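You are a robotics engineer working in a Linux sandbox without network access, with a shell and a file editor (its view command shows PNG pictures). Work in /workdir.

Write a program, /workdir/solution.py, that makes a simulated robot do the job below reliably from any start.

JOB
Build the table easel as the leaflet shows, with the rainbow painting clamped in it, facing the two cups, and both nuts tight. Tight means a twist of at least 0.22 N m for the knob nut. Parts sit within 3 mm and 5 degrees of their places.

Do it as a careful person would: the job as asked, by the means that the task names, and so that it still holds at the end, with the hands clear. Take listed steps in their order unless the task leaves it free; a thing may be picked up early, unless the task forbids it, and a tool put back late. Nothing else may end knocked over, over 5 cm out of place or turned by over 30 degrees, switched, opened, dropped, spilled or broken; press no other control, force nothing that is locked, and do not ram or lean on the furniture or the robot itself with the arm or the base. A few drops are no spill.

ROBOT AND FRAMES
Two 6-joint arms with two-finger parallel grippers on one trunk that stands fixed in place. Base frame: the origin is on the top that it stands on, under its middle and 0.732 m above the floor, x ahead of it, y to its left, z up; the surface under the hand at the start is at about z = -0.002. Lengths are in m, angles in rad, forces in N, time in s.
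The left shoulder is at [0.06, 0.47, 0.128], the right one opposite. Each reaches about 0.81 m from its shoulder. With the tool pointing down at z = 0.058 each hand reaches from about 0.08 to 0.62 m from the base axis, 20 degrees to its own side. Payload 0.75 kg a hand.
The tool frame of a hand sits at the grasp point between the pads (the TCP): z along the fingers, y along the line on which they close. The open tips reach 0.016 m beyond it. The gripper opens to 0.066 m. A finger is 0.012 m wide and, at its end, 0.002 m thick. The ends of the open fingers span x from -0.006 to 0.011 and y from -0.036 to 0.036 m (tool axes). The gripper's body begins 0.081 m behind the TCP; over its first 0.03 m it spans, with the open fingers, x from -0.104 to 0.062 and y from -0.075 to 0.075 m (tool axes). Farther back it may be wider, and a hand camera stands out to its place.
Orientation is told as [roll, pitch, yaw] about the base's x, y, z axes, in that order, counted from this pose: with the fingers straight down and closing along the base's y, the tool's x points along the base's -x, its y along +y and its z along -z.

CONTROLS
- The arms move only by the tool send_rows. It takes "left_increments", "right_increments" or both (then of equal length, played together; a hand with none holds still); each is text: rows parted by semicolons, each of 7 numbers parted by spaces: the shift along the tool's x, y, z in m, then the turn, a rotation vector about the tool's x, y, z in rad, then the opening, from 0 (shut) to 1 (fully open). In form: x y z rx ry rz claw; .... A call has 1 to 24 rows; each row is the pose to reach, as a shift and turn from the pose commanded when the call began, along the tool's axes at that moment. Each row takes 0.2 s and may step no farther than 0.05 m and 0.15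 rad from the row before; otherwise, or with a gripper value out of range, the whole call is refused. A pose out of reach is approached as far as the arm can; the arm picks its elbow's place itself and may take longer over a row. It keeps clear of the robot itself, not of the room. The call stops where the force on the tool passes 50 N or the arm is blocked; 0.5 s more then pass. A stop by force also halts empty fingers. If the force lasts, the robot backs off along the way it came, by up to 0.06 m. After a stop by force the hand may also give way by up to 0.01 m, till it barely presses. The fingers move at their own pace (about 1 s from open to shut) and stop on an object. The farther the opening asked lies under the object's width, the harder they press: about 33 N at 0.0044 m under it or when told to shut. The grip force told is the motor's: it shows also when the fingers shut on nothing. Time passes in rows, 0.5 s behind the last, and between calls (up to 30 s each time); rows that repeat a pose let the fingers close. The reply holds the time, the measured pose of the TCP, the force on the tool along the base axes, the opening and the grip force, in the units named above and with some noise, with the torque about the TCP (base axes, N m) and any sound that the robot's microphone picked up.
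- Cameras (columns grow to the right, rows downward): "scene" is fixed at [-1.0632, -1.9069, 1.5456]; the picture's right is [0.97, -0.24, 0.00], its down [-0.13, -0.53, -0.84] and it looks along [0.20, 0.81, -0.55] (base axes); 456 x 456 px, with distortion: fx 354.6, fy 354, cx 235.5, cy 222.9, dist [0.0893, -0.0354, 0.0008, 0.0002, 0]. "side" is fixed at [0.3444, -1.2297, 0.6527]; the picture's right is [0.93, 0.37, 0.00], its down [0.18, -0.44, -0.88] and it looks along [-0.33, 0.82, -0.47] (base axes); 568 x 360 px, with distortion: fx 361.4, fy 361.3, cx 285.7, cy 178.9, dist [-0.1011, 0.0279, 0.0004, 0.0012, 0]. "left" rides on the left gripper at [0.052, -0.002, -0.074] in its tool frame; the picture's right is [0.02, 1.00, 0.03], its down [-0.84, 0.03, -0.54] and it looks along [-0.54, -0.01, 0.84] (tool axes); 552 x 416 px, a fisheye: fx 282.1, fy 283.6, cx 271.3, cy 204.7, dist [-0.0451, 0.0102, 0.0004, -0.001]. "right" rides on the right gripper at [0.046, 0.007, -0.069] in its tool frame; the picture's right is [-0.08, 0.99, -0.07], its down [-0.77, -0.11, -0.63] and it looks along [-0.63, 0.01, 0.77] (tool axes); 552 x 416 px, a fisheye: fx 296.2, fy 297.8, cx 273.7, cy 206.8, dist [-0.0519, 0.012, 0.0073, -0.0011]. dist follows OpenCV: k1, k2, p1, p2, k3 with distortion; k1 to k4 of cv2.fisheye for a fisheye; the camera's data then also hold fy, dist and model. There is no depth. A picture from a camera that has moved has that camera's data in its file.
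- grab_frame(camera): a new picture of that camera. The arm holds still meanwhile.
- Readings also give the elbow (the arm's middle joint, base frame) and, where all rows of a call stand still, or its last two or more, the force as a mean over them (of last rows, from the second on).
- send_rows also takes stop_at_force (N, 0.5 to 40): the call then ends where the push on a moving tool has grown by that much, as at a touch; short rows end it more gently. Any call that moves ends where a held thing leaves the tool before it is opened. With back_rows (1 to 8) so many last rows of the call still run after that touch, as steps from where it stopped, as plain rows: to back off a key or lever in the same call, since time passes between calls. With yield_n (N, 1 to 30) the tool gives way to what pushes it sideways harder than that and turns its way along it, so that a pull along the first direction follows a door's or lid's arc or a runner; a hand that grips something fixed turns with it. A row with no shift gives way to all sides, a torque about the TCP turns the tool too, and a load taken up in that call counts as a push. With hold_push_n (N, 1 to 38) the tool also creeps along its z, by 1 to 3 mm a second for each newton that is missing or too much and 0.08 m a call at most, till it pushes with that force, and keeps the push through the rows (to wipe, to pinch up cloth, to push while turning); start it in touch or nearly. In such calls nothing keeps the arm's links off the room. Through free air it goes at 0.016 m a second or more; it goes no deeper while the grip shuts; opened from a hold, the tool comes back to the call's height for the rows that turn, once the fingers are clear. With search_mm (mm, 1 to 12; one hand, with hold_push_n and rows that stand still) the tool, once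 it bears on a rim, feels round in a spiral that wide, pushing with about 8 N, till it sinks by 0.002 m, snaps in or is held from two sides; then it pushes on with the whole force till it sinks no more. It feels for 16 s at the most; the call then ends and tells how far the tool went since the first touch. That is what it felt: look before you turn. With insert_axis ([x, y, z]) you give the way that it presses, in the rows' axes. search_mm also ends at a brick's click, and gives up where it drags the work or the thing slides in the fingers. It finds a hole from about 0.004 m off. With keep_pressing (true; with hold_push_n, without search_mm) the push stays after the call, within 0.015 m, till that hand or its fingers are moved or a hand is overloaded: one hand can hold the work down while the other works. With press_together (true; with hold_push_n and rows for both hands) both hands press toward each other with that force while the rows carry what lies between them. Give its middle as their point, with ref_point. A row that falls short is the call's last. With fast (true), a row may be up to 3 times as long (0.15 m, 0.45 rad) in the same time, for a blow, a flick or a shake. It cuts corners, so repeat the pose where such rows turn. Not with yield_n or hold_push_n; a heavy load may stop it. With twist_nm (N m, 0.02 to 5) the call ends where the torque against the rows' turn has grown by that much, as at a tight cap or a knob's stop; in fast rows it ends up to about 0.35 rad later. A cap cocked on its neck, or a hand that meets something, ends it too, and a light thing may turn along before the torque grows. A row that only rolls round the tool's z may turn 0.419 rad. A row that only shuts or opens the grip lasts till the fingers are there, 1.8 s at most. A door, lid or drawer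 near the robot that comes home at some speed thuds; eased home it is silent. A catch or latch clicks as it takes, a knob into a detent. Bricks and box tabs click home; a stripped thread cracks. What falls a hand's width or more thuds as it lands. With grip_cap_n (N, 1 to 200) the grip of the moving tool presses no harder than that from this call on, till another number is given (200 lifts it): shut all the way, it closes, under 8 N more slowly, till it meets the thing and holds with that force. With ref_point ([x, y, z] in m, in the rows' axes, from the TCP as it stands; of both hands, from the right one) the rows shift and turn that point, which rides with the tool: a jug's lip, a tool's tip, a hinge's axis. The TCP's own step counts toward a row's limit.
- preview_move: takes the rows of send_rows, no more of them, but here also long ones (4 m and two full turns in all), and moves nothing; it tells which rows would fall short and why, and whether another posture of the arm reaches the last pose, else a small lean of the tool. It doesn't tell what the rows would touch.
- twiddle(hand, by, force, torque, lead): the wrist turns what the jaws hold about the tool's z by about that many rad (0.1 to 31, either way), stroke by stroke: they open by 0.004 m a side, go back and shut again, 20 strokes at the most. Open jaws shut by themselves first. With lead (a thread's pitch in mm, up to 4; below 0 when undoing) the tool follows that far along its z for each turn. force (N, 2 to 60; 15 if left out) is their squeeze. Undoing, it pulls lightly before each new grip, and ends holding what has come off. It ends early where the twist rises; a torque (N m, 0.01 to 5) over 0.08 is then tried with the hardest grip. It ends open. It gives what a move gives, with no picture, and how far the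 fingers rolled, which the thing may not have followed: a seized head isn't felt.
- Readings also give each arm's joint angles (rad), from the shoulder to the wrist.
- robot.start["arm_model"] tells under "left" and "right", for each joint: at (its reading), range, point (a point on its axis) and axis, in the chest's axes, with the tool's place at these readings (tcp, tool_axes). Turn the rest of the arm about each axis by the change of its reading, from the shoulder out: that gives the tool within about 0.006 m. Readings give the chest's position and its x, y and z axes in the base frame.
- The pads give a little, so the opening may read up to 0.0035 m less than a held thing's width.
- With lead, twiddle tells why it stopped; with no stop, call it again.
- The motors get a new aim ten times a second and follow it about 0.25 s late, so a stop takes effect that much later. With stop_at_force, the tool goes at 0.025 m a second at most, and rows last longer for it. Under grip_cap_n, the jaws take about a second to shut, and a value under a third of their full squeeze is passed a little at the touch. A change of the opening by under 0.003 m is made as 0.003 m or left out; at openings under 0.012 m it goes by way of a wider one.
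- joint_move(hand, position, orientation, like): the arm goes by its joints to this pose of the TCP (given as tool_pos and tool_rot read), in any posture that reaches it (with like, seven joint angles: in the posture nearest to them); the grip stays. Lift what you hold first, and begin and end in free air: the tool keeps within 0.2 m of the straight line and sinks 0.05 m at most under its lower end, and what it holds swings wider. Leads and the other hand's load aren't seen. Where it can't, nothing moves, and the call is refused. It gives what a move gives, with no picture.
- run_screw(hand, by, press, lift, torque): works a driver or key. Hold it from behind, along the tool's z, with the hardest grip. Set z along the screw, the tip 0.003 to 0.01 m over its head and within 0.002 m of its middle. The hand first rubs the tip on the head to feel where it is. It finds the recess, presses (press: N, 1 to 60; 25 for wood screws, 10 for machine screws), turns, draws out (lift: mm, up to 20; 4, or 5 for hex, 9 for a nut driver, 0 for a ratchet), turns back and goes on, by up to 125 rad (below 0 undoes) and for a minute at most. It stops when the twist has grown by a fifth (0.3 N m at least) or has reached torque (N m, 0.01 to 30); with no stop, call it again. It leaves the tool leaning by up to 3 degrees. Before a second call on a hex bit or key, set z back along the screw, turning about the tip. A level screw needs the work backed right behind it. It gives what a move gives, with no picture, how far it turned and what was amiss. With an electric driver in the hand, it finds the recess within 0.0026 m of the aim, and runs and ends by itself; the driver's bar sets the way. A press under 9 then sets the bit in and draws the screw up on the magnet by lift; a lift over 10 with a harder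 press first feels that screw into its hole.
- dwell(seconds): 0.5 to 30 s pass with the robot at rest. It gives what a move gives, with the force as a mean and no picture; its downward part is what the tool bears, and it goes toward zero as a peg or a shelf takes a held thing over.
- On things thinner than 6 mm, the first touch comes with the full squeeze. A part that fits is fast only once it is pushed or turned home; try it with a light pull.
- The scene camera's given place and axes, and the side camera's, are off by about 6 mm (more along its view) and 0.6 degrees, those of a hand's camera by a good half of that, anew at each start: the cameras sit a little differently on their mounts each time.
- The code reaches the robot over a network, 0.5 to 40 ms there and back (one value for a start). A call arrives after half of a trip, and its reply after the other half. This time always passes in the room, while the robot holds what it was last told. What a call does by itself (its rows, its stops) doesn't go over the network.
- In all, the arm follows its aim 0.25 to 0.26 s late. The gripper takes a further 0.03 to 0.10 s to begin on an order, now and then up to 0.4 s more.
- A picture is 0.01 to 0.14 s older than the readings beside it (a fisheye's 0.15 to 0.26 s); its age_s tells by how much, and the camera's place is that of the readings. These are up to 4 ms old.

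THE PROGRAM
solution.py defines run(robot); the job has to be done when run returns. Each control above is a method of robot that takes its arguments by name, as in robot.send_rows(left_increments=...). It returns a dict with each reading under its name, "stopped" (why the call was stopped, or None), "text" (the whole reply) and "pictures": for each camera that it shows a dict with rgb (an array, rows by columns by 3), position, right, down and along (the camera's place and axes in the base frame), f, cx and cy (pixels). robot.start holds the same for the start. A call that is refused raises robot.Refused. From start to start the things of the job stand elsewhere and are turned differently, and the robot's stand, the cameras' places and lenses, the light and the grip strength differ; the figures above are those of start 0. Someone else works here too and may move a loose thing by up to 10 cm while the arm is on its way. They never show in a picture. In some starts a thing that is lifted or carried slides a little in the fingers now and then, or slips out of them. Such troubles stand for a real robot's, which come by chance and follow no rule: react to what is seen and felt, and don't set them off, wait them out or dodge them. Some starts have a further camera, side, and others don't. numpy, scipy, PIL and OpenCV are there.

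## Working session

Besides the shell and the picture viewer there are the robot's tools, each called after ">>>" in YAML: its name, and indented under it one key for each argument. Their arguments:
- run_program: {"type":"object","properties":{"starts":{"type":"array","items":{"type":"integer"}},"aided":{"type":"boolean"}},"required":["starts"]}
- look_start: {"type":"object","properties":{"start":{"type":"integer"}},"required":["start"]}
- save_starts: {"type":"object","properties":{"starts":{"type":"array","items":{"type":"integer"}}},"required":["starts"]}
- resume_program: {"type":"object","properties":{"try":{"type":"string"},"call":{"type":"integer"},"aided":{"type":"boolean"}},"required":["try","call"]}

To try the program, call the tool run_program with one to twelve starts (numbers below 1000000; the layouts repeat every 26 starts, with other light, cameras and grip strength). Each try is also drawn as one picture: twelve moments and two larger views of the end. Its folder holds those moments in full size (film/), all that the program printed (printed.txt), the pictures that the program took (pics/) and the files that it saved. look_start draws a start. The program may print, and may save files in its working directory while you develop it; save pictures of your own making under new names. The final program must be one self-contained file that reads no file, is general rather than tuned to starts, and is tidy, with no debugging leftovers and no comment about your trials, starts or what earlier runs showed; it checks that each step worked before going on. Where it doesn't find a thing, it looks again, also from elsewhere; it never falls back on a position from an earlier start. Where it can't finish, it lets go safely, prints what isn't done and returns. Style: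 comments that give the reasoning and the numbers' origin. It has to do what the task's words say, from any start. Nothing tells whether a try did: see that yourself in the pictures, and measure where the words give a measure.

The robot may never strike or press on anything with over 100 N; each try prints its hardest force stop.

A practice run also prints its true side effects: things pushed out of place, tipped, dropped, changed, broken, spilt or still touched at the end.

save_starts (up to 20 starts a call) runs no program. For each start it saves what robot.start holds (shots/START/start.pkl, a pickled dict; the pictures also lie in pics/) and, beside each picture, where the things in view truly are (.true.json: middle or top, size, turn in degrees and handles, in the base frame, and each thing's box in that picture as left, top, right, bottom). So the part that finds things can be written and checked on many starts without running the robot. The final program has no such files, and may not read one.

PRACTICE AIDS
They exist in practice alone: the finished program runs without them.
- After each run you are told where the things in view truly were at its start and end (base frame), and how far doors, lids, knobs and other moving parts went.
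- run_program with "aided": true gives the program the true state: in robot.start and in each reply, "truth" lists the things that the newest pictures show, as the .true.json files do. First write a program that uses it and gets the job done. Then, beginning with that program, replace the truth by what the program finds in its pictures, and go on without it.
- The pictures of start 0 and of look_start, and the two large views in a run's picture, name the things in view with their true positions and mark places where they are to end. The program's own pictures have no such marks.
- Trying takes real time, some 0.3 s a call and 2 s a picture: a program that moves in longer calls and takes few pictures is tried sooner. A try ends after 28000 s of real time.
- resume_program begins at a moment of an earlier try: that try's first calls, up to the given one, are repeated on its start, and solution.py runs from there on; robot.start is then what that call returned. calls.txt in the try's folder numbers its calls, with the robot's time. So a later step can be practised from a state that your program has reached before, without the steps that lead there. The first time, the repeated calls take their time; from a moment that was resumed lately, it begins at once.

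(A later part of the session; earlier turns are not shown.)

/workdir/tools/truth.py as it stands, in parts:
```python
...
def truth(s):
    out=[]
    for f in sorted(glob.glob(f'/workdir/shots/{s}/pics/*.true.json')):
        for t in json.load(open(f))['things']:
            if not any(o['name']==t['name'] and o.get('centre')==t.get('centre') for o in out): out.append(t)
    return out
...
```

View /workdir/tmp/a.png

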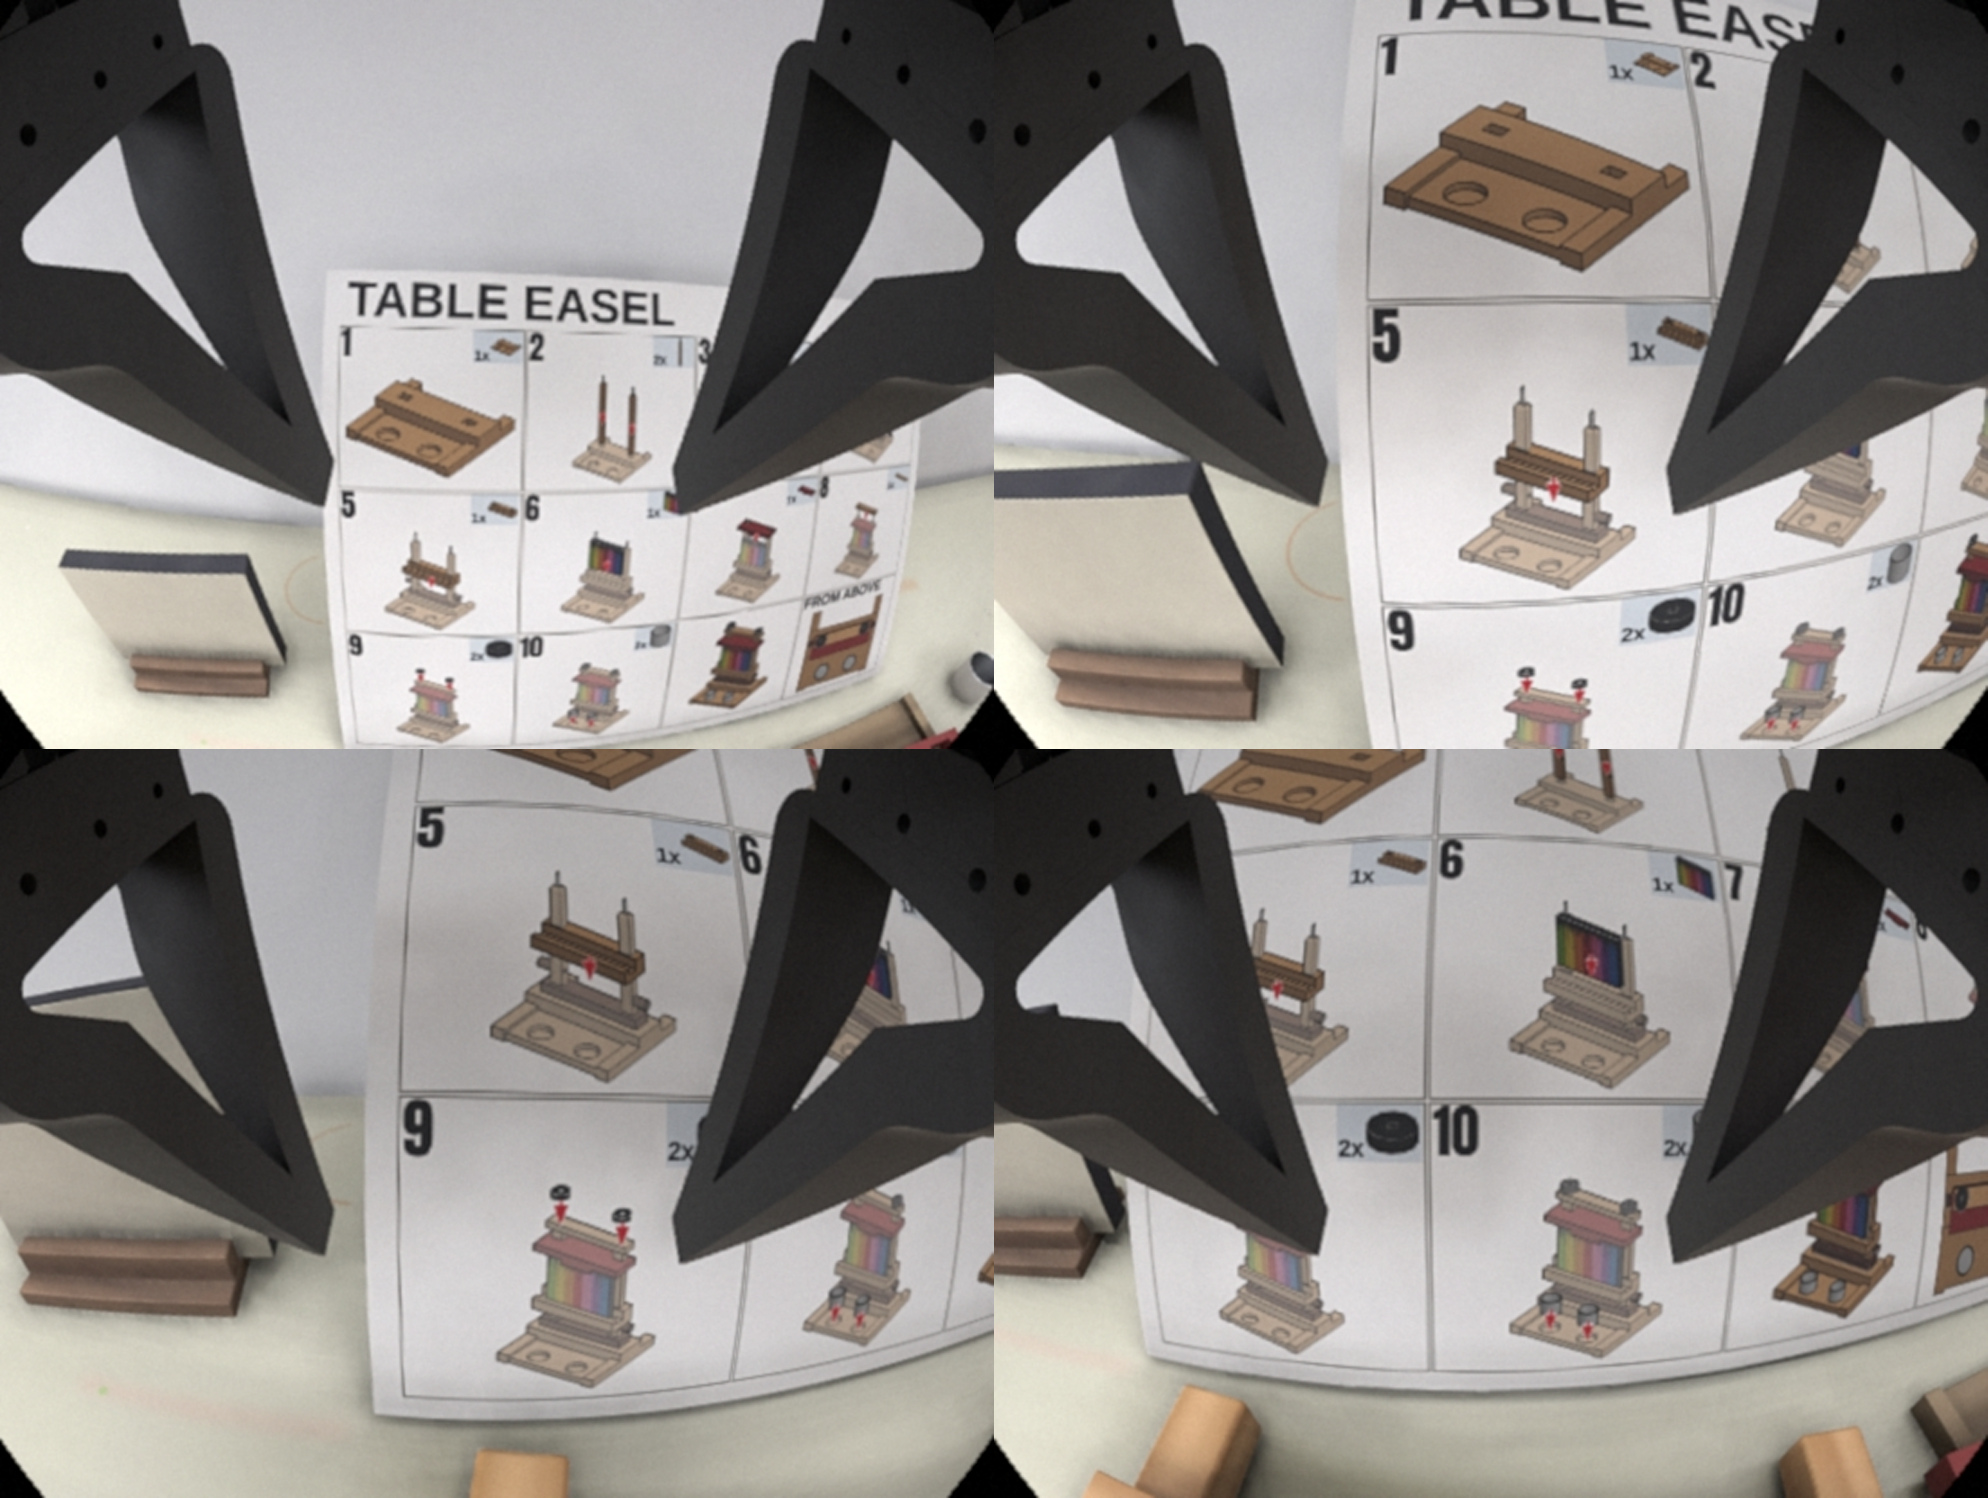

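```bash
cd /workdir; mkdir -p src exp
python3 -c "
import pickle,numpy as np
from scipy.spatial.transform import Rotation as Rot
np.set_printoptions(precision=3,suppress=True,linewidth=200)
R0=np.diag([-1.,1,-1])
A=[]
for s in range(26):
    d=pickle.load(open(f'shots/{s}/start.pkl','rb'))
    for h in ('left','right'):
        R=Rot.from_euler('xyz',d[h+'_tool_rot']).as_matrix()@R0;p=np.array(d[h+'_tool_pos']);c=d['pictures'][h]
        A.append(np.r_[R.T@(c['position']-p),R.T@c['along'],R.T@c['right'],c['f'],c['cx'],c['cy'],p,d['arm_model'][h]['point'][1],d['chest position']])
    print(s,list(d['pictures']),d['pictures']['side']['position'] if 'side' in d['pictures'] else '') if s<8 else 0
A=np.array(A);print(A.min(0));print(A.max(0));print(A.std(0))
"

```

```text
0 ['scene', 'right', 'left', 'side'] [ 0.344 -1.23   0.653]
1 ['scene', 'right', 'left', 'side'] [-1.63   2.563  0.588]
2 ['scene', 'right', 'left', 'side'] [-0.622 -1.711  0.6  ]
3 ['scene', 'right', 'left', 'side'] [-0.583 -1.52   0.585]
4 ['scene', 'right', 'left', 'side'] [ 0.501 -1.228  0.573]
5 ['scene', 'right', 'left', 'side'] [ 0.615 -1.173  0.455]
6 ['scene', 'right', 'left', 'side'] [-1.426 -1.635  0.688]
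7 ['scene', 'right', 'left', 'side'] [-0.514 -1.404  0.784]
[  0.045  -0.009  -0.075  -0.642  -0.102   0.765  -0.17    0.985  -0.1   264.5   262.2   197.3     0.262  -0.469   0.202   0.06   -0.47    0.     -0.     -0.      0.128]
[  0.057   0.009  -0.068  -0.499   0.107   0.864   0.157   1.      0.098 326.2   291.8   220.5     0.426   0.481   0.331   0.06    0.47    0.      0.      0.      0.128]
[ 0.003  0.004  0.002  0.041  0.052  0.029  0.097  0.005  0.041 14.097  6.166  5.6    0.031  0.199  0.032  0.     0.47   0.     0.     0.     0.   ]
```

>>> save_starts:
  starts: [26,30,34,46,56,1004,2000,500004]

```text
shots/26: start.pkl, pics/000_scene.true.json, pics/000_right.true.json, pics/000_left.true.json, pics/000_side.true.json
shots/30: start.pkl, pics/000_scene.true.json, pics/000_right.true.json, pics/000_left.true.json, pics/000_side.true.json
shots/34: start.pkl, pics/000_scene.true.json, pics/000_right.true.json, pics/000_left.true.json, pics/000_side.true.json
shots/46: start.pkl, pics/000_scene.true.json, pics/000_right.true.json, pics/000_left.true.json, pics/000_side.true.json
shots/56: start.pkl, pics/000_scene.true.json, pics/000_right.true.json, pics/000_left.true.json, pics/000_side.true.json
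shots/1004: start.pkl, pics/000_scene.true.json, pics/000_right.true.json, pics/000_left.true.json, pics/000_side.true.json
shots/2000: start.pkl, pics/000_scene.true.json, pics/000_right.true.json, pics/000_left.true.json, pics/000_side.true.json
shots/500004: start.pkl, pics/000_scene.true.json, pics/000_right.true.json, pics/000_left.true.json, pics/000_side.true.json
```

```bash
cd /workdir/tools; python3 -c "
from truth import *
for ss in ((0,26),(4,30,56),(8,34),(20,46),(16,1004),(24,2000,500004)):
  for s in ss:
    T=truth(s)
    print(s,[(t['name'][:9],t['centre'],t['yaw'],t['tilt'],t['size'][0]) for t in T if t['name'] in('easel base','rainbow painting','clamp bar','head rail')])
print()
for s in range(26):
    T=truth(s)
    print(s,[(t['name'][:9],t['tilt'],t['foot_top_z']) for t in T if t['name'] in('upright',) or (t['name'] in ('foot rail','head rail','steel cup','knob nut') and t['tilt']) or (t['name']=='ledge peg' and t['tilt']!=90)], T[0]['foot_top_z'][0])
"
```

```text
0 [('easel bas', [0.195, 0.068, 0.016], 174.0, 0, 0.194), ('rainbow p', [0.423, 0.325, 0.055], -75.0, 0, 0.123), ('clamp bar', [0.397, 0.026, 0.005], 118.0, 11, 0.163), ('head rail', [0.455, -0.362, 0.004], -11.0, 0, 0.155)]
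26 [('easel bas', [0.195, 0.068, 0.016], 174.0, 0, 0.194), ('rainbow p', [0.423, 0.325, 0.055], -75.0, 0, 0.123), ('clamp bar', [0.395, 0.025, 0.005], 118.0, 11, 0.163), ('head rail', [0.455, -0.362, 0.004], -11.0, 0, 0.155)]
4 [('easel bas', [0.373, 0.023, 0.015], -90.0, 0, 0.21), ('rainbow p', [0.525, 0.28, 0.058], 106.0, 0, 0.134), ('clamp bar', [0.423, -0.198, 0.01], -88.0, 0, 0.177), ('head rail', [0.294, -0.392, 0.003], -169.0, 0, 0.168)]
30 [('easel bas', [0.373, 0.023, 0.015], -90.0, 0, 0.21), ('rainbow p', [0.525, 0.28, 0.058], 106.0, 0, 0.134), ('clamp bar', [0.423, -0.198, 0.01], -88.0, 0, 0.177), ('head rail', [0.294, -0.392, 0.003], -169.0, 0, 0.168)]
56 [('easel bas', [0.373, 0.023, 0.015], -90.0, 0, 0.21), ('rainbow p', [0.525, 0.28, 0.058], 106.0, 0, 0.134), ('clamp bar', [0.424, -0.197, 0.01], -88.0, 0, 0.177), ('head rail', [0.294, -0.392, 0.003], -169.0, 0, 0.168)]
8 [('easel bas', [0.38, 0.09, 0.014], -99.0, 0, 0.189), ('rainbow p', [0.507, 0.268, 0.009], -80.0, 86, 0.12), ('clamp bar', [0.315, -0.451, 0.004], -154.0, 11, 0.159), ('head rail', [0.132, -0.344, 0.003], 9.0, 0, 0.151)]
34 [('easel bas', [0.38, 0.09, 0.014], -99.0, 0, 0.189), ('rainbow p', [0.508, 0.275, 0.009], -79.0, 86, 0.12), ('clamp bar', [0.314, -0.45, 0.004], -154.0, 11, 0.159), ('head rail', [0.132, -0.344, 0.003], 9.0, 0, 0.151)]
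20 [('easel bas', [0.328, 0.06, 0.015], -67.0, 0, 0.197), ('rainbow p', [0.459, 0.259, 0.005], -67.0, 90, 0.125), ('clamp bar', [0.383, -0.237, 0.012], -86.0, 0, 0.165), ('head rail', [0.569, -0.368, 0.003], -169.0, 0, 0.157)]
46 [('easel bas', [0.328, 0.06, 0.015], -67.0, 0, 0.197), ('rainbow p', [0.439, 0.247, 0.005], -61.0, 90, 0.125), ('clamp bar', [0.383, -0.237, 0.012], -86.0, 0, 0.165), ('head rail', [0.569, -0.368, 0.003], -169.0, 0, 0.157)]
16 [('easel bas', [0.388, 0.031, 0.018], -84.0, 0, 0.199), ('rainbow p', [0.475, 0.331, 0.059], -83.0, 0, 0.127), ('clamp bar', [0.42, -0.172, 0.013], -89.0, 0, 0.167), ('head rail', [0.527, -0.436, 0.006], 41.0, 0, 0.159)]
1004 [('easel bas', [0.388, 0.031, 0.018], -84.0, 0, 0.199), ('rainbow p', [0.475, 0.331, 0.059], -83.0, 0, 0.127), ('clamp bar', [0.42, -0.172, 0.013], -89.0, 0, 0.167), ('head rail', [0.527, -0.436, 0.006], 41.0, 0, 0.159)]
24 [('easel bas', [0.407, -0.08, 0.011], -4.0, 0, 0.189), ('rainbow p', [0.573, 0.137, 0.05], -79.0, 0, 0.12), ('clamp bar', [0.427, -0.307, 0.007], -112.0, 0, 0.159), ('head rail', [0.395, -0.672, 0.0], -16.0, 0, 0.151)]
2000 [('easel bas', [0.407, -0.08, 0.011], -4.0, 0, 0.189), ('rainbow p', [0.573, 0.137, 0.05], -79.0, 0, 0.12), ('clamp bar', [0.427, -0.307, 0.007], -112.0, 0, 0.159), ('head rail', [0.395, -0.672, 0.0], -16.0, 0, 0.151)]
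500004 [('easel bas', [0.407, -0.08, 0.011], -4.0, 0, 0.189), ('rainbow p', [0.573, 0.137, 0.05], -79.0, 0, 0.12), ('clamp bar', [0.427, -0.307, 0.007], -112.0, 0, 0.159), ('head rail', [0.395, -0.672, 0.0], -16.0, 0, 0.151)]

0 [('upright', 92, [0.006, 0.036]), ('upright', 90, [0.014, 0.033])] -0.002
1 [('upright', 90, [0.014, 0.034]), ('upright', 90, [0.014, 0.034])] -0.001
2 [('upright', 91, [0.009, 0.033]), ('upright', 93, [0.001, 0.036])] -0.005
3 [('upright', 90, [0.008, 0.028]), ('upright', 90, [0.008, 0.028])] -0.008
4 [('upright', 90, [0.013, 0.034]), ('upright', 90, [0.013, 0.034])] -0.004
5 [('upright', 90, [-0.006, 0.014]), ('upright', 90, [0.01, 0.03])] -0.006
6 [('upright', 90, [0.008, 0.029]), ('upright', 90, [0.008, 0.029])] -0.007
7 [('upright', 90, [0.013, 0.031]), ('upright', 91, [0.01, 0.032])] -0.004
8 [('upright', 90, [0.014, 0.032]), ('upright', 92, [0.006, 0.035])] -0.003
9 [('upright', 90, [0.009, 0.03]), ('upright', 90, [0.009, 0.03]), ('ledge peg', 91, [0.001, 0.017])] -0.007
10 [('upright', 90, [0.012, 0.031]), ('upright', 90, [0.012, 0.031])] -0.004
11 [('upright', 92, [0.002, 0.031]), ('upright', 92, [0.002, 0.031])] -0.007
12 [('upright', 92, [0.003, 0.032]), ('upright', 92, [0.003, 0.032])] -0.006
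13 [('upright', 90, [0.015, 0.034]), ('upright', 92, [0.008, 0.036])] -0.002
14 [('upright', 90, [0.012, 0.031]), ('upright', 90, [0.012, 0.031])] -0.004
15 [('upright', 90, [0.007, 0.028]), ('upright', 90, [0.007, 0.028])] -0.008
16 [('upright', 90, [0.016, 0.036]), ('upright', 92, [0.009, 0.039])] 0.0
17 [('upright', 90, [0.013, 0.033]), ('upright', 90, [0.013, 0.033])] -0.004
18 [('upright', 90, [0.014, 0.033]), ('upright', 90, [0.014, 0.033])] -0.002
19 [('upright', 90, [0.008, 0.029]), ('upright', 90, [0.008, 0.029])] -0.007
20 [('upright', 90, [0.013, 0.033]), ('upright', 95, [-0.005, 0.037])] -0.003
21 [('upright', 90, [0.009, 0.029]), ('upright', 90, [0.009, 0.029])] -0.006
22 [('upright', 90, [0.01, 0.031]), ('upright', 90, [0.01, 0.031])] -0.006
23 [('upright', 92, [0.006, 0.036]), ('upright', 92, [0.006, 0.036])] -0.003
24 [('upright', 90, [0.009, 0.028]), ('upright', 90, [0.009, 0.028])] -0.006
25 [('upright', 90, [0.011, 0.031]), ('upright', 90, [0.011, 0.031])] -0.006
```

```bash
cd /workdir; cat > src/a_geom.py <<'E'
import itertools
import math

import cv2
import numpy as np
from scipy import ndimage
from scipy.optimize import least_squares
from scipy.spatial.transform import Rotation

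# ----------------------------------------------------------------------------
# Poses (4 x 4 matrices)
# ----------------------------------------------------------------------------

X, Y, Z = np.eye(3)
MM = 1e-3
DEG = math.pi / 180


def unit(v):
    v = np.asarray(v, float)
    return v / np.maximum(np.linalg.norm(v, axis=-1, keepdims=True), 1e-12)


def norm(v):
    return float(np.linalg.norm(v))


def rot(vector):
    return cv2.Rodrigues(np.asarray(vector, float))[0]


def rotvec(R):
    return Rotation.from_matrix(R[:3, :3]).as_rotvec()


def pose(R=None, p=None):
    T = np.eye(4)
    if R is not None:
        T[:3, :3] = R
    if p is not None:
        T[:3, 3] = p
    return T


def shift(x=0.0, y=0.0, z=0.0):
    return pose(p=(x, y, z))


def turn(vector):
    return pose(rot(vector))


def inv(T):
    return pose(T[:3, :3].T, -T[:3, :3].T @ T[:3, 3])


def apply(T, points):
    return np.asarray(points, float) @ T[:3, :3].T + T[:3, 3]


def moved(T, by):
    """T shifted along the base axes."""
    return pose(T[:3, :3], T[:3, 3] + by)


def gap(A, B):
    """Shift and turn (base axes) that lead from A to B."""
    return np.r_[B[:3, 3] - A[:3, 3], rotvec(B[:3, :3] @ A[:3, :3].T)]


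def nudged(T, step):
    """T after a shift and a turn about its own origin, both in base axes."""
    return pose(rot(step[3:]) @ T[:3, :3], T[:3, 3] + step[:3])


def between(A, B, t):
    return nudged(A, gap(A, B) * t)


def wrap(angle):
    return (angle + math.pi) % (2 * math.pi) - math.pi


def heading(v):
    return math.atan2(v[1], v[0])


def frame(z, x):
    """Rotation with this z axis, and its x axis as near to x as can be."""
    z = unit(z)
    y = unit(np.cross(z, x))
    return np.column_stack([np.cross(y, z), y, z])


TOOL_DOWN = np.diag([-1.0, 1.0, -1.0])   # the pose that roll, pitch and yaw count from


def from_rpy(rpy):
    return Rotation.from_euler("xyz", rpy).as_matrix() @ TOOL_DOWN


def to_rpy(T):
    R = T[:3, :3] @ TOOL_DOWN
    yaw = math.atan2(R[1, 0], R[0, 0])
    R = rot(-yaw * Z) @ R
    return [math.atan2(-R[1, 2], R[1, 1]), math.atan2(-R[2, 0], R[0, 0]), yaw]
E
cat > src/b_kin.py <<'E'


# ----------------------------------------------------------------------------
# Kinematics
# ----------------------------------------------------------------------------

class Kinematics:
    """Closed-form model of one arm, measured off robot.start["arm_model"].

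    Angles q are the six true joints, all counted as on the right arm (the left
    is its mirror image): waist, shoulder, elbow, forearm roll, wrist pitch, roll.
    """

    JOINTS = [0, 1, 3, 4, 5, 6]          # the third of the seven readings is rigid

    def __init__(self, model, chest):
        point, axis = np.array(model["point"]), np.array(model["axis"])
        mirror = np.sign(axis[0, 2])
        self.sign = np.array([mirror, 1, 1, mirror, 1, mirror])
        self.shoulder = point[1] + chest
        upper, fore = point[3] - point[1], point[5] - point[3]
        self.upper, self.fore = norm(upper), norm(fore)
        self.hand = norm(model["tcp"] - point[5])
        self.low, self.high = np.array(model["range"])[self.JOINTS].T
        q = self.from_reading(model["at"])
        out = np.array([math.cos(q[0]), math.sin(q[0]), 0])
        self.bend = math.atan2(upper @ out, upper[2]) - q[1]    # the upper arm is cranked

    def from_reading(self, angles):
        return np.array(angles)[self.JOINTS] * self.sign

    def to_reading(self, q):
        return np.insert(q * self.sign, 2, 0.0).tolist()

    def chain(self, q):
        """Tool pose, and a point on and the direction of each joint's axis."""
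        waist = rot(q[0] * Z)
        elbow = self.shoulder + waist @ rot((q[1] + self.bend) * Y) @ Z * self.upper
        fore = waist @ rot((q[1] + q[2]) * Y)
        wrist = elbow + fore[:, 2] * self.fore
        rolled = fore @ rot(q[3] * Z)
        R = rolled @ rot(q[4] * Y) @ rot(q[5] * Z)
        points = np.array([self.shoulder, self.shoulder, elbow, wrist, wrist, wrist])
        axes = np.array([Z, waist[:, 1], waist[:, 1], fore[:, 2], rolled[:, 1], R[:, 2]])
        return pose(R, wrist + R[:, 2] * self.hand), points, axes

    def forward(self, q):
        return self.chain(q)[0]

    def jacobian(self, q):
        T, points, axes = self.chain(q)
        return np.vstack([np.cross(axes, T[:3, 3] - points).T, axes.T])

    def solve(self, T, flipped=False):
        """Joint angles (elbow up) for one pose or a stack of them, and the margin
        in rad to the nearest limit; the margin is below zero out of reach."""
        R = T[..., :3, :3]
        w = T[..., :3, 3] - self.hand * R[..., 2] - self.shoulder
        waist = np.arctan2(w[..., 1], w[..., 0])
        out = np.hypot(w[..., 0], w[..., 1])
        cosine = (out ** 2 + w[..., 2] ** 2 - self.upper ** 2 - self.fore ** 2) / (2 * self.upper * self.fore)
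        fold = np.arccos(np.clip(cosine, -1, 1))
        lean = np.arctan2(out, w[..., 2]) - np.arctan2(self.fore * np.sin(fold), self.upper + self.fore * np.cos(fold))
        cw, sw, cf, sf = np.cos(waist), np.sin(waist), np.cos(lean + fold), np.sin(lean + fold)
        fore = np.stack([np.stack([cw * cf, sw * cf, -sf], -1), np.stack([-sw, cw, 0 * sw], -1),
                         np.stack([cw * sf, sw * sf, cf], -1)], -2)
        W = fore @ R
        side = -1 if flipped else 1
        q = np.stack([waist, lean - self.bend, fold + self.bend,
                      np.arctan2(side * W[..., 1, 2], side * W[..., 0, 2]),
                      side * np.arccos(np.clip(W[..., 2, 2], -1, 1)),
                      np.arctan2(side * W[..., 2, 1], -side * W[..., 2, 0])], -1)
        margin = np.minimum(q - self.low, self.high - q).min(-1)
        # Near full stretch small moves need large joint turns, so that counts as a limit too.
        return q, np.minimum(margin, np.where(cosine < 1, (fold - 0.15) / 2, 0.925 - cosine))
E
cat > exp/common.py <<'E'


import pickle
class XArm:
    def __init__(s,robot,h):
        s.r=robot;s.h=h;s.k=Kinematics(robot.start['arm_model'][h],np.array(robot.start['chest position']))
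        s.log=[];s.aim=None;s.claw=1.0
        s.take(robot.start);s.aim=s.T.copy()
        c=robot.start['pictures'][h]
        s.mount=inv(s.T)@pose(np.column_stack([c['right'],c['down'],c['along']]),c['position'])
        s.pics=[]
    def take(s,o):
        h=s.h;s.o=o
        s.T=pose(from_rpy(o[h+'_tool_rot']),o[h+'_tool_pos']);s.q=s.k.from_reading(o[h+'_joint angles'])
        s.F=np.array(o[h+'_contact_force']);s.w=o[h+'_width']
        s.log.append(dict(aim=s.aim,T=s.T,q=s.q,F=s.F,w=s.w,t=o['clock'],tq=o[h+'_torque']))
    def rows(s,Ts,claw=None,**kw):
        if claw is not None:s.claw=claw
        for i in range(0,len(Ts),24):
            rs=[]
            for T in Ts[i:i+24]:
                D=inv(s.aim)@T
                rs.append(' '.join('%.5f'%v for v in np.r_[D[:3,3],rotvec(D),s.claw]))
            o=s.r.send_rows(**{s.h+'_increments':';'.join(rs)},**kw)
            s.aim=T.copy();s.take(o)
            if o['stopped']: print('STOPPED',o['stopped']);return o
            ex=[k for k in o if 'short' in k or 'sound' in k]
            if ex: print([(k,o[k]) for k in ex])
        return o
    def line(s,T,step=.04,claw=None,hold=0,**kw):
        g=gap(s.aim,T);n=max(1,int(math.ceil(max(norm(g[:3])/step,norm(g[3:])/.14))))
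        return s.rows([between(s.aim,T,(i+1)/n) for i in range(n)]+[T]*hold,claw,**kw)
    def joint(s,T,**kw):
        q0,_=s.k.solve(s.aim);q1,m=s.k.solve(T)
        if m<0: print('unreachable',m);return None
        n=1
        while 1:
            Ts=[s.k.forward(q0+(q1-q0)*i/n) for i in range(n+1)]
            if all(norm(gap(a,b)[:3])<.048 and norm(gap(a,b)[3:])<.145 for a,b in zip(Ts,Ts[1:])):break
            n+=1
        return s.rows(Ts[1:]+[T],**kw)
    def via(s,T,z=.2):
        if s.k.solve(T)[1]<0: print('unreachable');return None
        up=lambda A:[B for B in (moved(A,Z*max(0,zz-A[2,3])) for zz in (z,z-.03,z-.06,0)) if s.k.solve(B)[1]>0][0]
        if s.aim[2,3]<z-.01: s.line(up(s.aim))
        o=s.joint(up(T))
        if T[2,3]<z-.01: o=s.line(T,hold=1)
        return o
    def look(s,p,d,dist,yaw=None):
        """tool z along d; target sits 12 deg off tool z from camera"""
        p=np.array(p,float);best=None
        for y in ([yaw] if yaw is not None else [heading(p-s.k.shoulder)]):
            R=frame(d,-rot(y*Z)@X-Z*.01)
            T=pose(R,p-R@(s.mount[:3,3]+dist*unit([-.25,0,1])))
        return T
    def snap(s,tag=''):
        o=s.r.grab_frame(camera=s.h);c=o['pictures'][s.h]
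        s.pics.append(dict(c=c,T=s.T,q=s.q,aim=s.aim,w=s.w,tag=tag,h=s.h,truth=o.get('truth'),F=s.F));return c
def dump(*arms):
    pickle.dump({a.h:dict(log=a.log,pics=a.pics,mount=a.mount) for a in arms},open('log.pkl','wb'))
E
cat > exp/e1.py <<'E'

def run(robot):
    L,R=XArm(robot,'left'),XArm(robot,'right')
    for a in (L,R): print(gap(a.k.forward(a.q),a.T), a.k.solve(a.T)[0]-a.q)
    tr=robot.start['truth']
    def th(n,i=0): return np.array([t for t in tr if t['name']==n][i]['centre'])
    try:
        R.via(pose(TOOL_DOWN,[.3,-.4,.28]))
        def views(a,n,i,specs):
            p=th(n,i);y0=heading(p-a.k.shoulder)
            for tilt,az,dist in specs:
                y=y0+az*DEG;d=rot(y*Z)@np.array([math.sin(tilt*DEG),0,-math.cos(tilt*DEG)])
                if a.via(a.look(p,d,dist,y),.17): a.snap(f'{n}{i}')
        views(L,'easel base',0,[(0,60,.24),(0,-30,.2),(20,60,.22),(25,0,.2),(25,-50,.2),(30,100,.22)])
        views(L,'upright',0,[(0,35,.2),(0,-55,.2),(-20,35,.15),(20,90,.17),(25,-55,.2)])
        views(L,'ledge peg',1,[(0,0,.14),(-20,0,.14),(0,90,.14)])
        views(L,'knob nut',0,[(0,0,.13),(30,0,.14)])
        L.via(pose(TOOL_DOWN,[.3,.4,.28]))
        views(R,'easel base',0,[(0,-60,.24),(25,0,.2),(25,40,.2)])
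        views(R,'ledge',0,[(0,-45,.17),(25,-45,.17),(30,45,.19),(30,0,.17),(-20,-45,.17)])
        views(R,'clamp bar',0,[(0,-45,.17),(35,-45,.17),(35,45,.19)])
        views(R,'foot rail',0,[(0,30,.16),(30,0,.16)])
        views(R,'head rail',0,[(0,80,.16),(30,60,.16)])
        views(R,'steel cup',1,[(0,0,.14),(30,0,.15)])
        for p in ([.64,-.075,.18],[.63,-.165,.18],[.59,-.075,.115],[.58,-.165,.115],[.54,-.085,.05],[.53,-.175,.05]):
            T=R.look(p,[.6,-.06,-.8],.125,-.1)
            if R.via(T,.2): R.snap('leaf')
        R.via(pose(TOOL_DOWN,[.3,-.2,.2]),.25)
        R.log.append('steps')
        for ax in range(3):
            for sg in (1,-1):
                for i in range(10): R.line(moved(R.aim,np.eye(3)[ax]*sg*.0015))
    finally: dump(L,R)
E
cat > tools/mk.sh <<'E'
#!/bin/bash
# usage: mk.sh exp/e1.py  -> solution.py = a_geom+b_kin+common+exp
cd /workdir; cat src/a_geom.py src/b_kin.py exp/common.py "$@" > solution.py; python3 -m py_compile solution.py
E
chmod +x tools/mk.sh; tools/mk.sh exp/e1.py; python3 -c "
from solution import *
d=pickle.load(open('shots/4/start.pkl','rb'))
class R: start=d
for h in ('left','right'):
    a=XArm(R,h);print(gap(a.k.forward(a.q),a.T).round(4), (a.k.solve(a.T)[0]-a.q).round(4),a.k.upper,a.k.fore,a.k.hand,a.k.bend)
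    print(gap(a.k.forward(a.k.from_reading([0.953, 0.799, 0.0, 0.754, -0.367, 1.382, 0.974])),pose(from_rpy([0.047, -0.415, -0.021]),[0.4627, 0.0236, 0.1169])).round(4))
print(to_rpy(pose(from_rpy([.3,-.5,2]))))
"
```

```text
[-0.0004 -0.0003  0.0001 -0.0006 -0.0005 -0.0001] [-0.001  -0.0008  0.001   0.0001 -0.0011 -0.0008] 0.3058682886472542 0.30001288305671137 0.19975968061648475 0.19585076980026384
[-0.0006 -0.0004 -0.0006  0.0007  0.002  -0.    ]
[ 0.0004  0.0001  0.0001 -0.0001  0.0001 -0.0003] [-0.0008  0.0015 -0.0025  0.      0.0011 -0.0004] 0.30584769085281643 0.299995649968462 0.19974969336647302 0.19586955971553024
[-0.0006  0.0475 -0.0006  0.0853  0.002  -0.0039]
[0.29999999999999993, -0.5, 2.0]
```

>>> run_program:
  starts: [4]
  aided: true

```text
start 4: the program ran to its end; ended at 210 s after 204 calls; force stops 0; side effects: none; picture: runs/006_start4/film.png
truly, at the start (base frame, m): easel base middle [0.373, 0.023, 0.015], turned -90.0 degrees; upright middle [0.274, 0.32, 0.024], turned 9.0 degrees; upright middle [0.341, 0.333, 0.024], turned 21.0 degrees; ledge peg middle [0.151, 0.37, 0.012], turned -39.0 degrees; ledge peg middle [0.098, 0.305, 0.012], turned 140.0 degrees; foot rail middle [0.084, -0.159, 0.005], turned -153.0 degrees; ledge middle [0.342, -0.207, 0.013], turned -94.0 degrees; rainbow painting middle [0.525, 0.28, 0.058], turned 106.0 degrees; clamp bar middle [0.423, -0.198, 0.01], turned -88.0 degrees; head rail middle [0.294, -0.392, 0.003], turned -169.0 degrees; steel cup middle [0.493, -0.345, 0.012], turned 36.0 degrees; steel cup middle [0.174, -0.269, 0.012], turned 176.0 degrees; knob nut middle [0.108, -0.004, 0.004], turned -44.0 degrees; knob nut middle [0.227, 0.034, 0.004], turned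 -20.0 degrees; clamp rest middle [0.454, -0.203, 0.002], turned -81.0 degrees; leaflet middle [0.599, -0.035, 0.126], turned -84.0 degrees
truly, at the end (base frame, m): easel base middle [0.373, 0.023, 0.015], turned -90.0 degrees; upright middle [0.274, 0.32, 0.024], turned 9.0 degrees; upright middle [0.341, 0.333, 0.024], turned 21.0 degrees; ledge peg middle [0.151, 0.37, 0.012], turned -39.0 degrees; ledge peg middle [0.098, 0.305, 0.012], turned 140.0 degrees; foot rail middle [0.084, -0.159, 0.005], turned -153.0 degrees; ledge middle [0.342, -0.207, 0.013], turned -94.0 degrees; rainbow painting middle [0.525, 0.28, 0.058], turned 106.0 degrees; clamp bar middle [0.423, -0.198, 0.01], turned -88.0 degrees; head rail middle [0.294, -0.392, 0.003], turned -169.0 degrees; steel cup middle [0.493, -0.345, 0.012], turned 36.0 degrees; steel cup middle [0.174, -0.269, 0.012], turned 176.0 degrees; knob nut middle [0.108, -0.004, 0.004], turned -44.0 degrees; knob nut middle [0.227, 0.034, 0.004], turned -20.0 degrees; clamp rest middle [0.454, -0.203, 0.002], turned -81.0 degrees; upright board middle [0.312, 0.341, 0.005], turned -85.0 degrees
[-3.76927500e-04 -2.67442566e-04  6.90474418e-05 -5.99688506e-04
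 -5.47307916e-04 -1.34074534e-04] [-9.90799219e-04 -7.80564073e-04  1.04495933e-03  6.94602157e-05
 -1.07149044e-03 -8.41393586e-04]
[ 4.47096098e-04  7.58040081e-05  1.20091916e-04 -8.41648161e-05
  1.07179741e-04 -3.30120759e-04] [-7.58381556e-04  1.51179413e-03 -2.47430503e-03  2.04286182e-05
  1.09650584e-03 -4.21753499e-04]
unreachable
unreachable
unreachable
```

```bash
cd /workdir; cat > tools/sheet.py <<'E'
import cv2,numpy as np,pickle,sys
def sheet(ims,cols,path='/workdir/tmp/a.png',f=1.0,labels=None,flip=True):
    out=[]
    for i,im in enumerate(ims):
        im=np.ascontiguousarray(im[::-1,::-1,::-1] if flip else im[...,::-1])
        if f!=1: im=cv2.resize(im,None,fx=f,fy=f,interpolation=cv2.INTER_CUBIC if f>1 else cv2.INTER_AREA)
        if labels: cv2.putText(im,str(labels[i]),(5,18),0,.55,(0,255,255),1,cv2.LINE_AA)
        out.append(im)
    while len(out)%cols: out.append(out[0]*0)
    cv2.imwrite(path,np.vstack([np.hstack(out[i:i+cols]) for i in range(0,len(out),cols)]))
E
cd tools; python3 -c "
from sheet import *
d=pickle.load(open('../runs/006_start4/log.pkl','rb'))
P=d['left']['pics']+d['right']['pics'];print([(i,p['tag']) for i,p in enumerate(P)])
sheet([p['c']['rgb'] for p in P[:16]],4,labels=range(16),f=.9)
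sheet([p['c']['rgb'] for p in P[16:]],4,'../tmp/b.png',labels=range(16,50),f=.9)
"
```

```text
[(0, 'easel base0'), (1, 'easel base0'), (2, 'easel base0'), (3, 'easel base0'), (4, 'easel base0'), (5, 'upright0'), (6, 'upright0'), (7, 'upright0'), (8, 'upright0'), (9, 'upright0'), (10, 'ledge peg1'), (11, 'ledge peg1'), (12, 'ledge peg1'), (13, 'knob nut0'), (14, 'knob nut0'), (15, 'easel base0'), (16, 'easel base0'), (17, 'ledge0'), (18, 'ledge0'), (19, 'ledge0'), (20, 'ledge0'), (21, 'ledge0'), (22, 'clamp bar0'), (23, 'clamp bar0'), (24, 'clamp bar0'), (25, 'foot rail0'), (26, 'foot rail0'), (27, 'head rail0'), (28, 'head rail0'), (29, 'steel cup1'), (30, 'steel cup1'), (31, 'leaf'), (32, 'leaf'), (33, 'leaf'), (34, 'leaf'), (35, 'leaf')]
```

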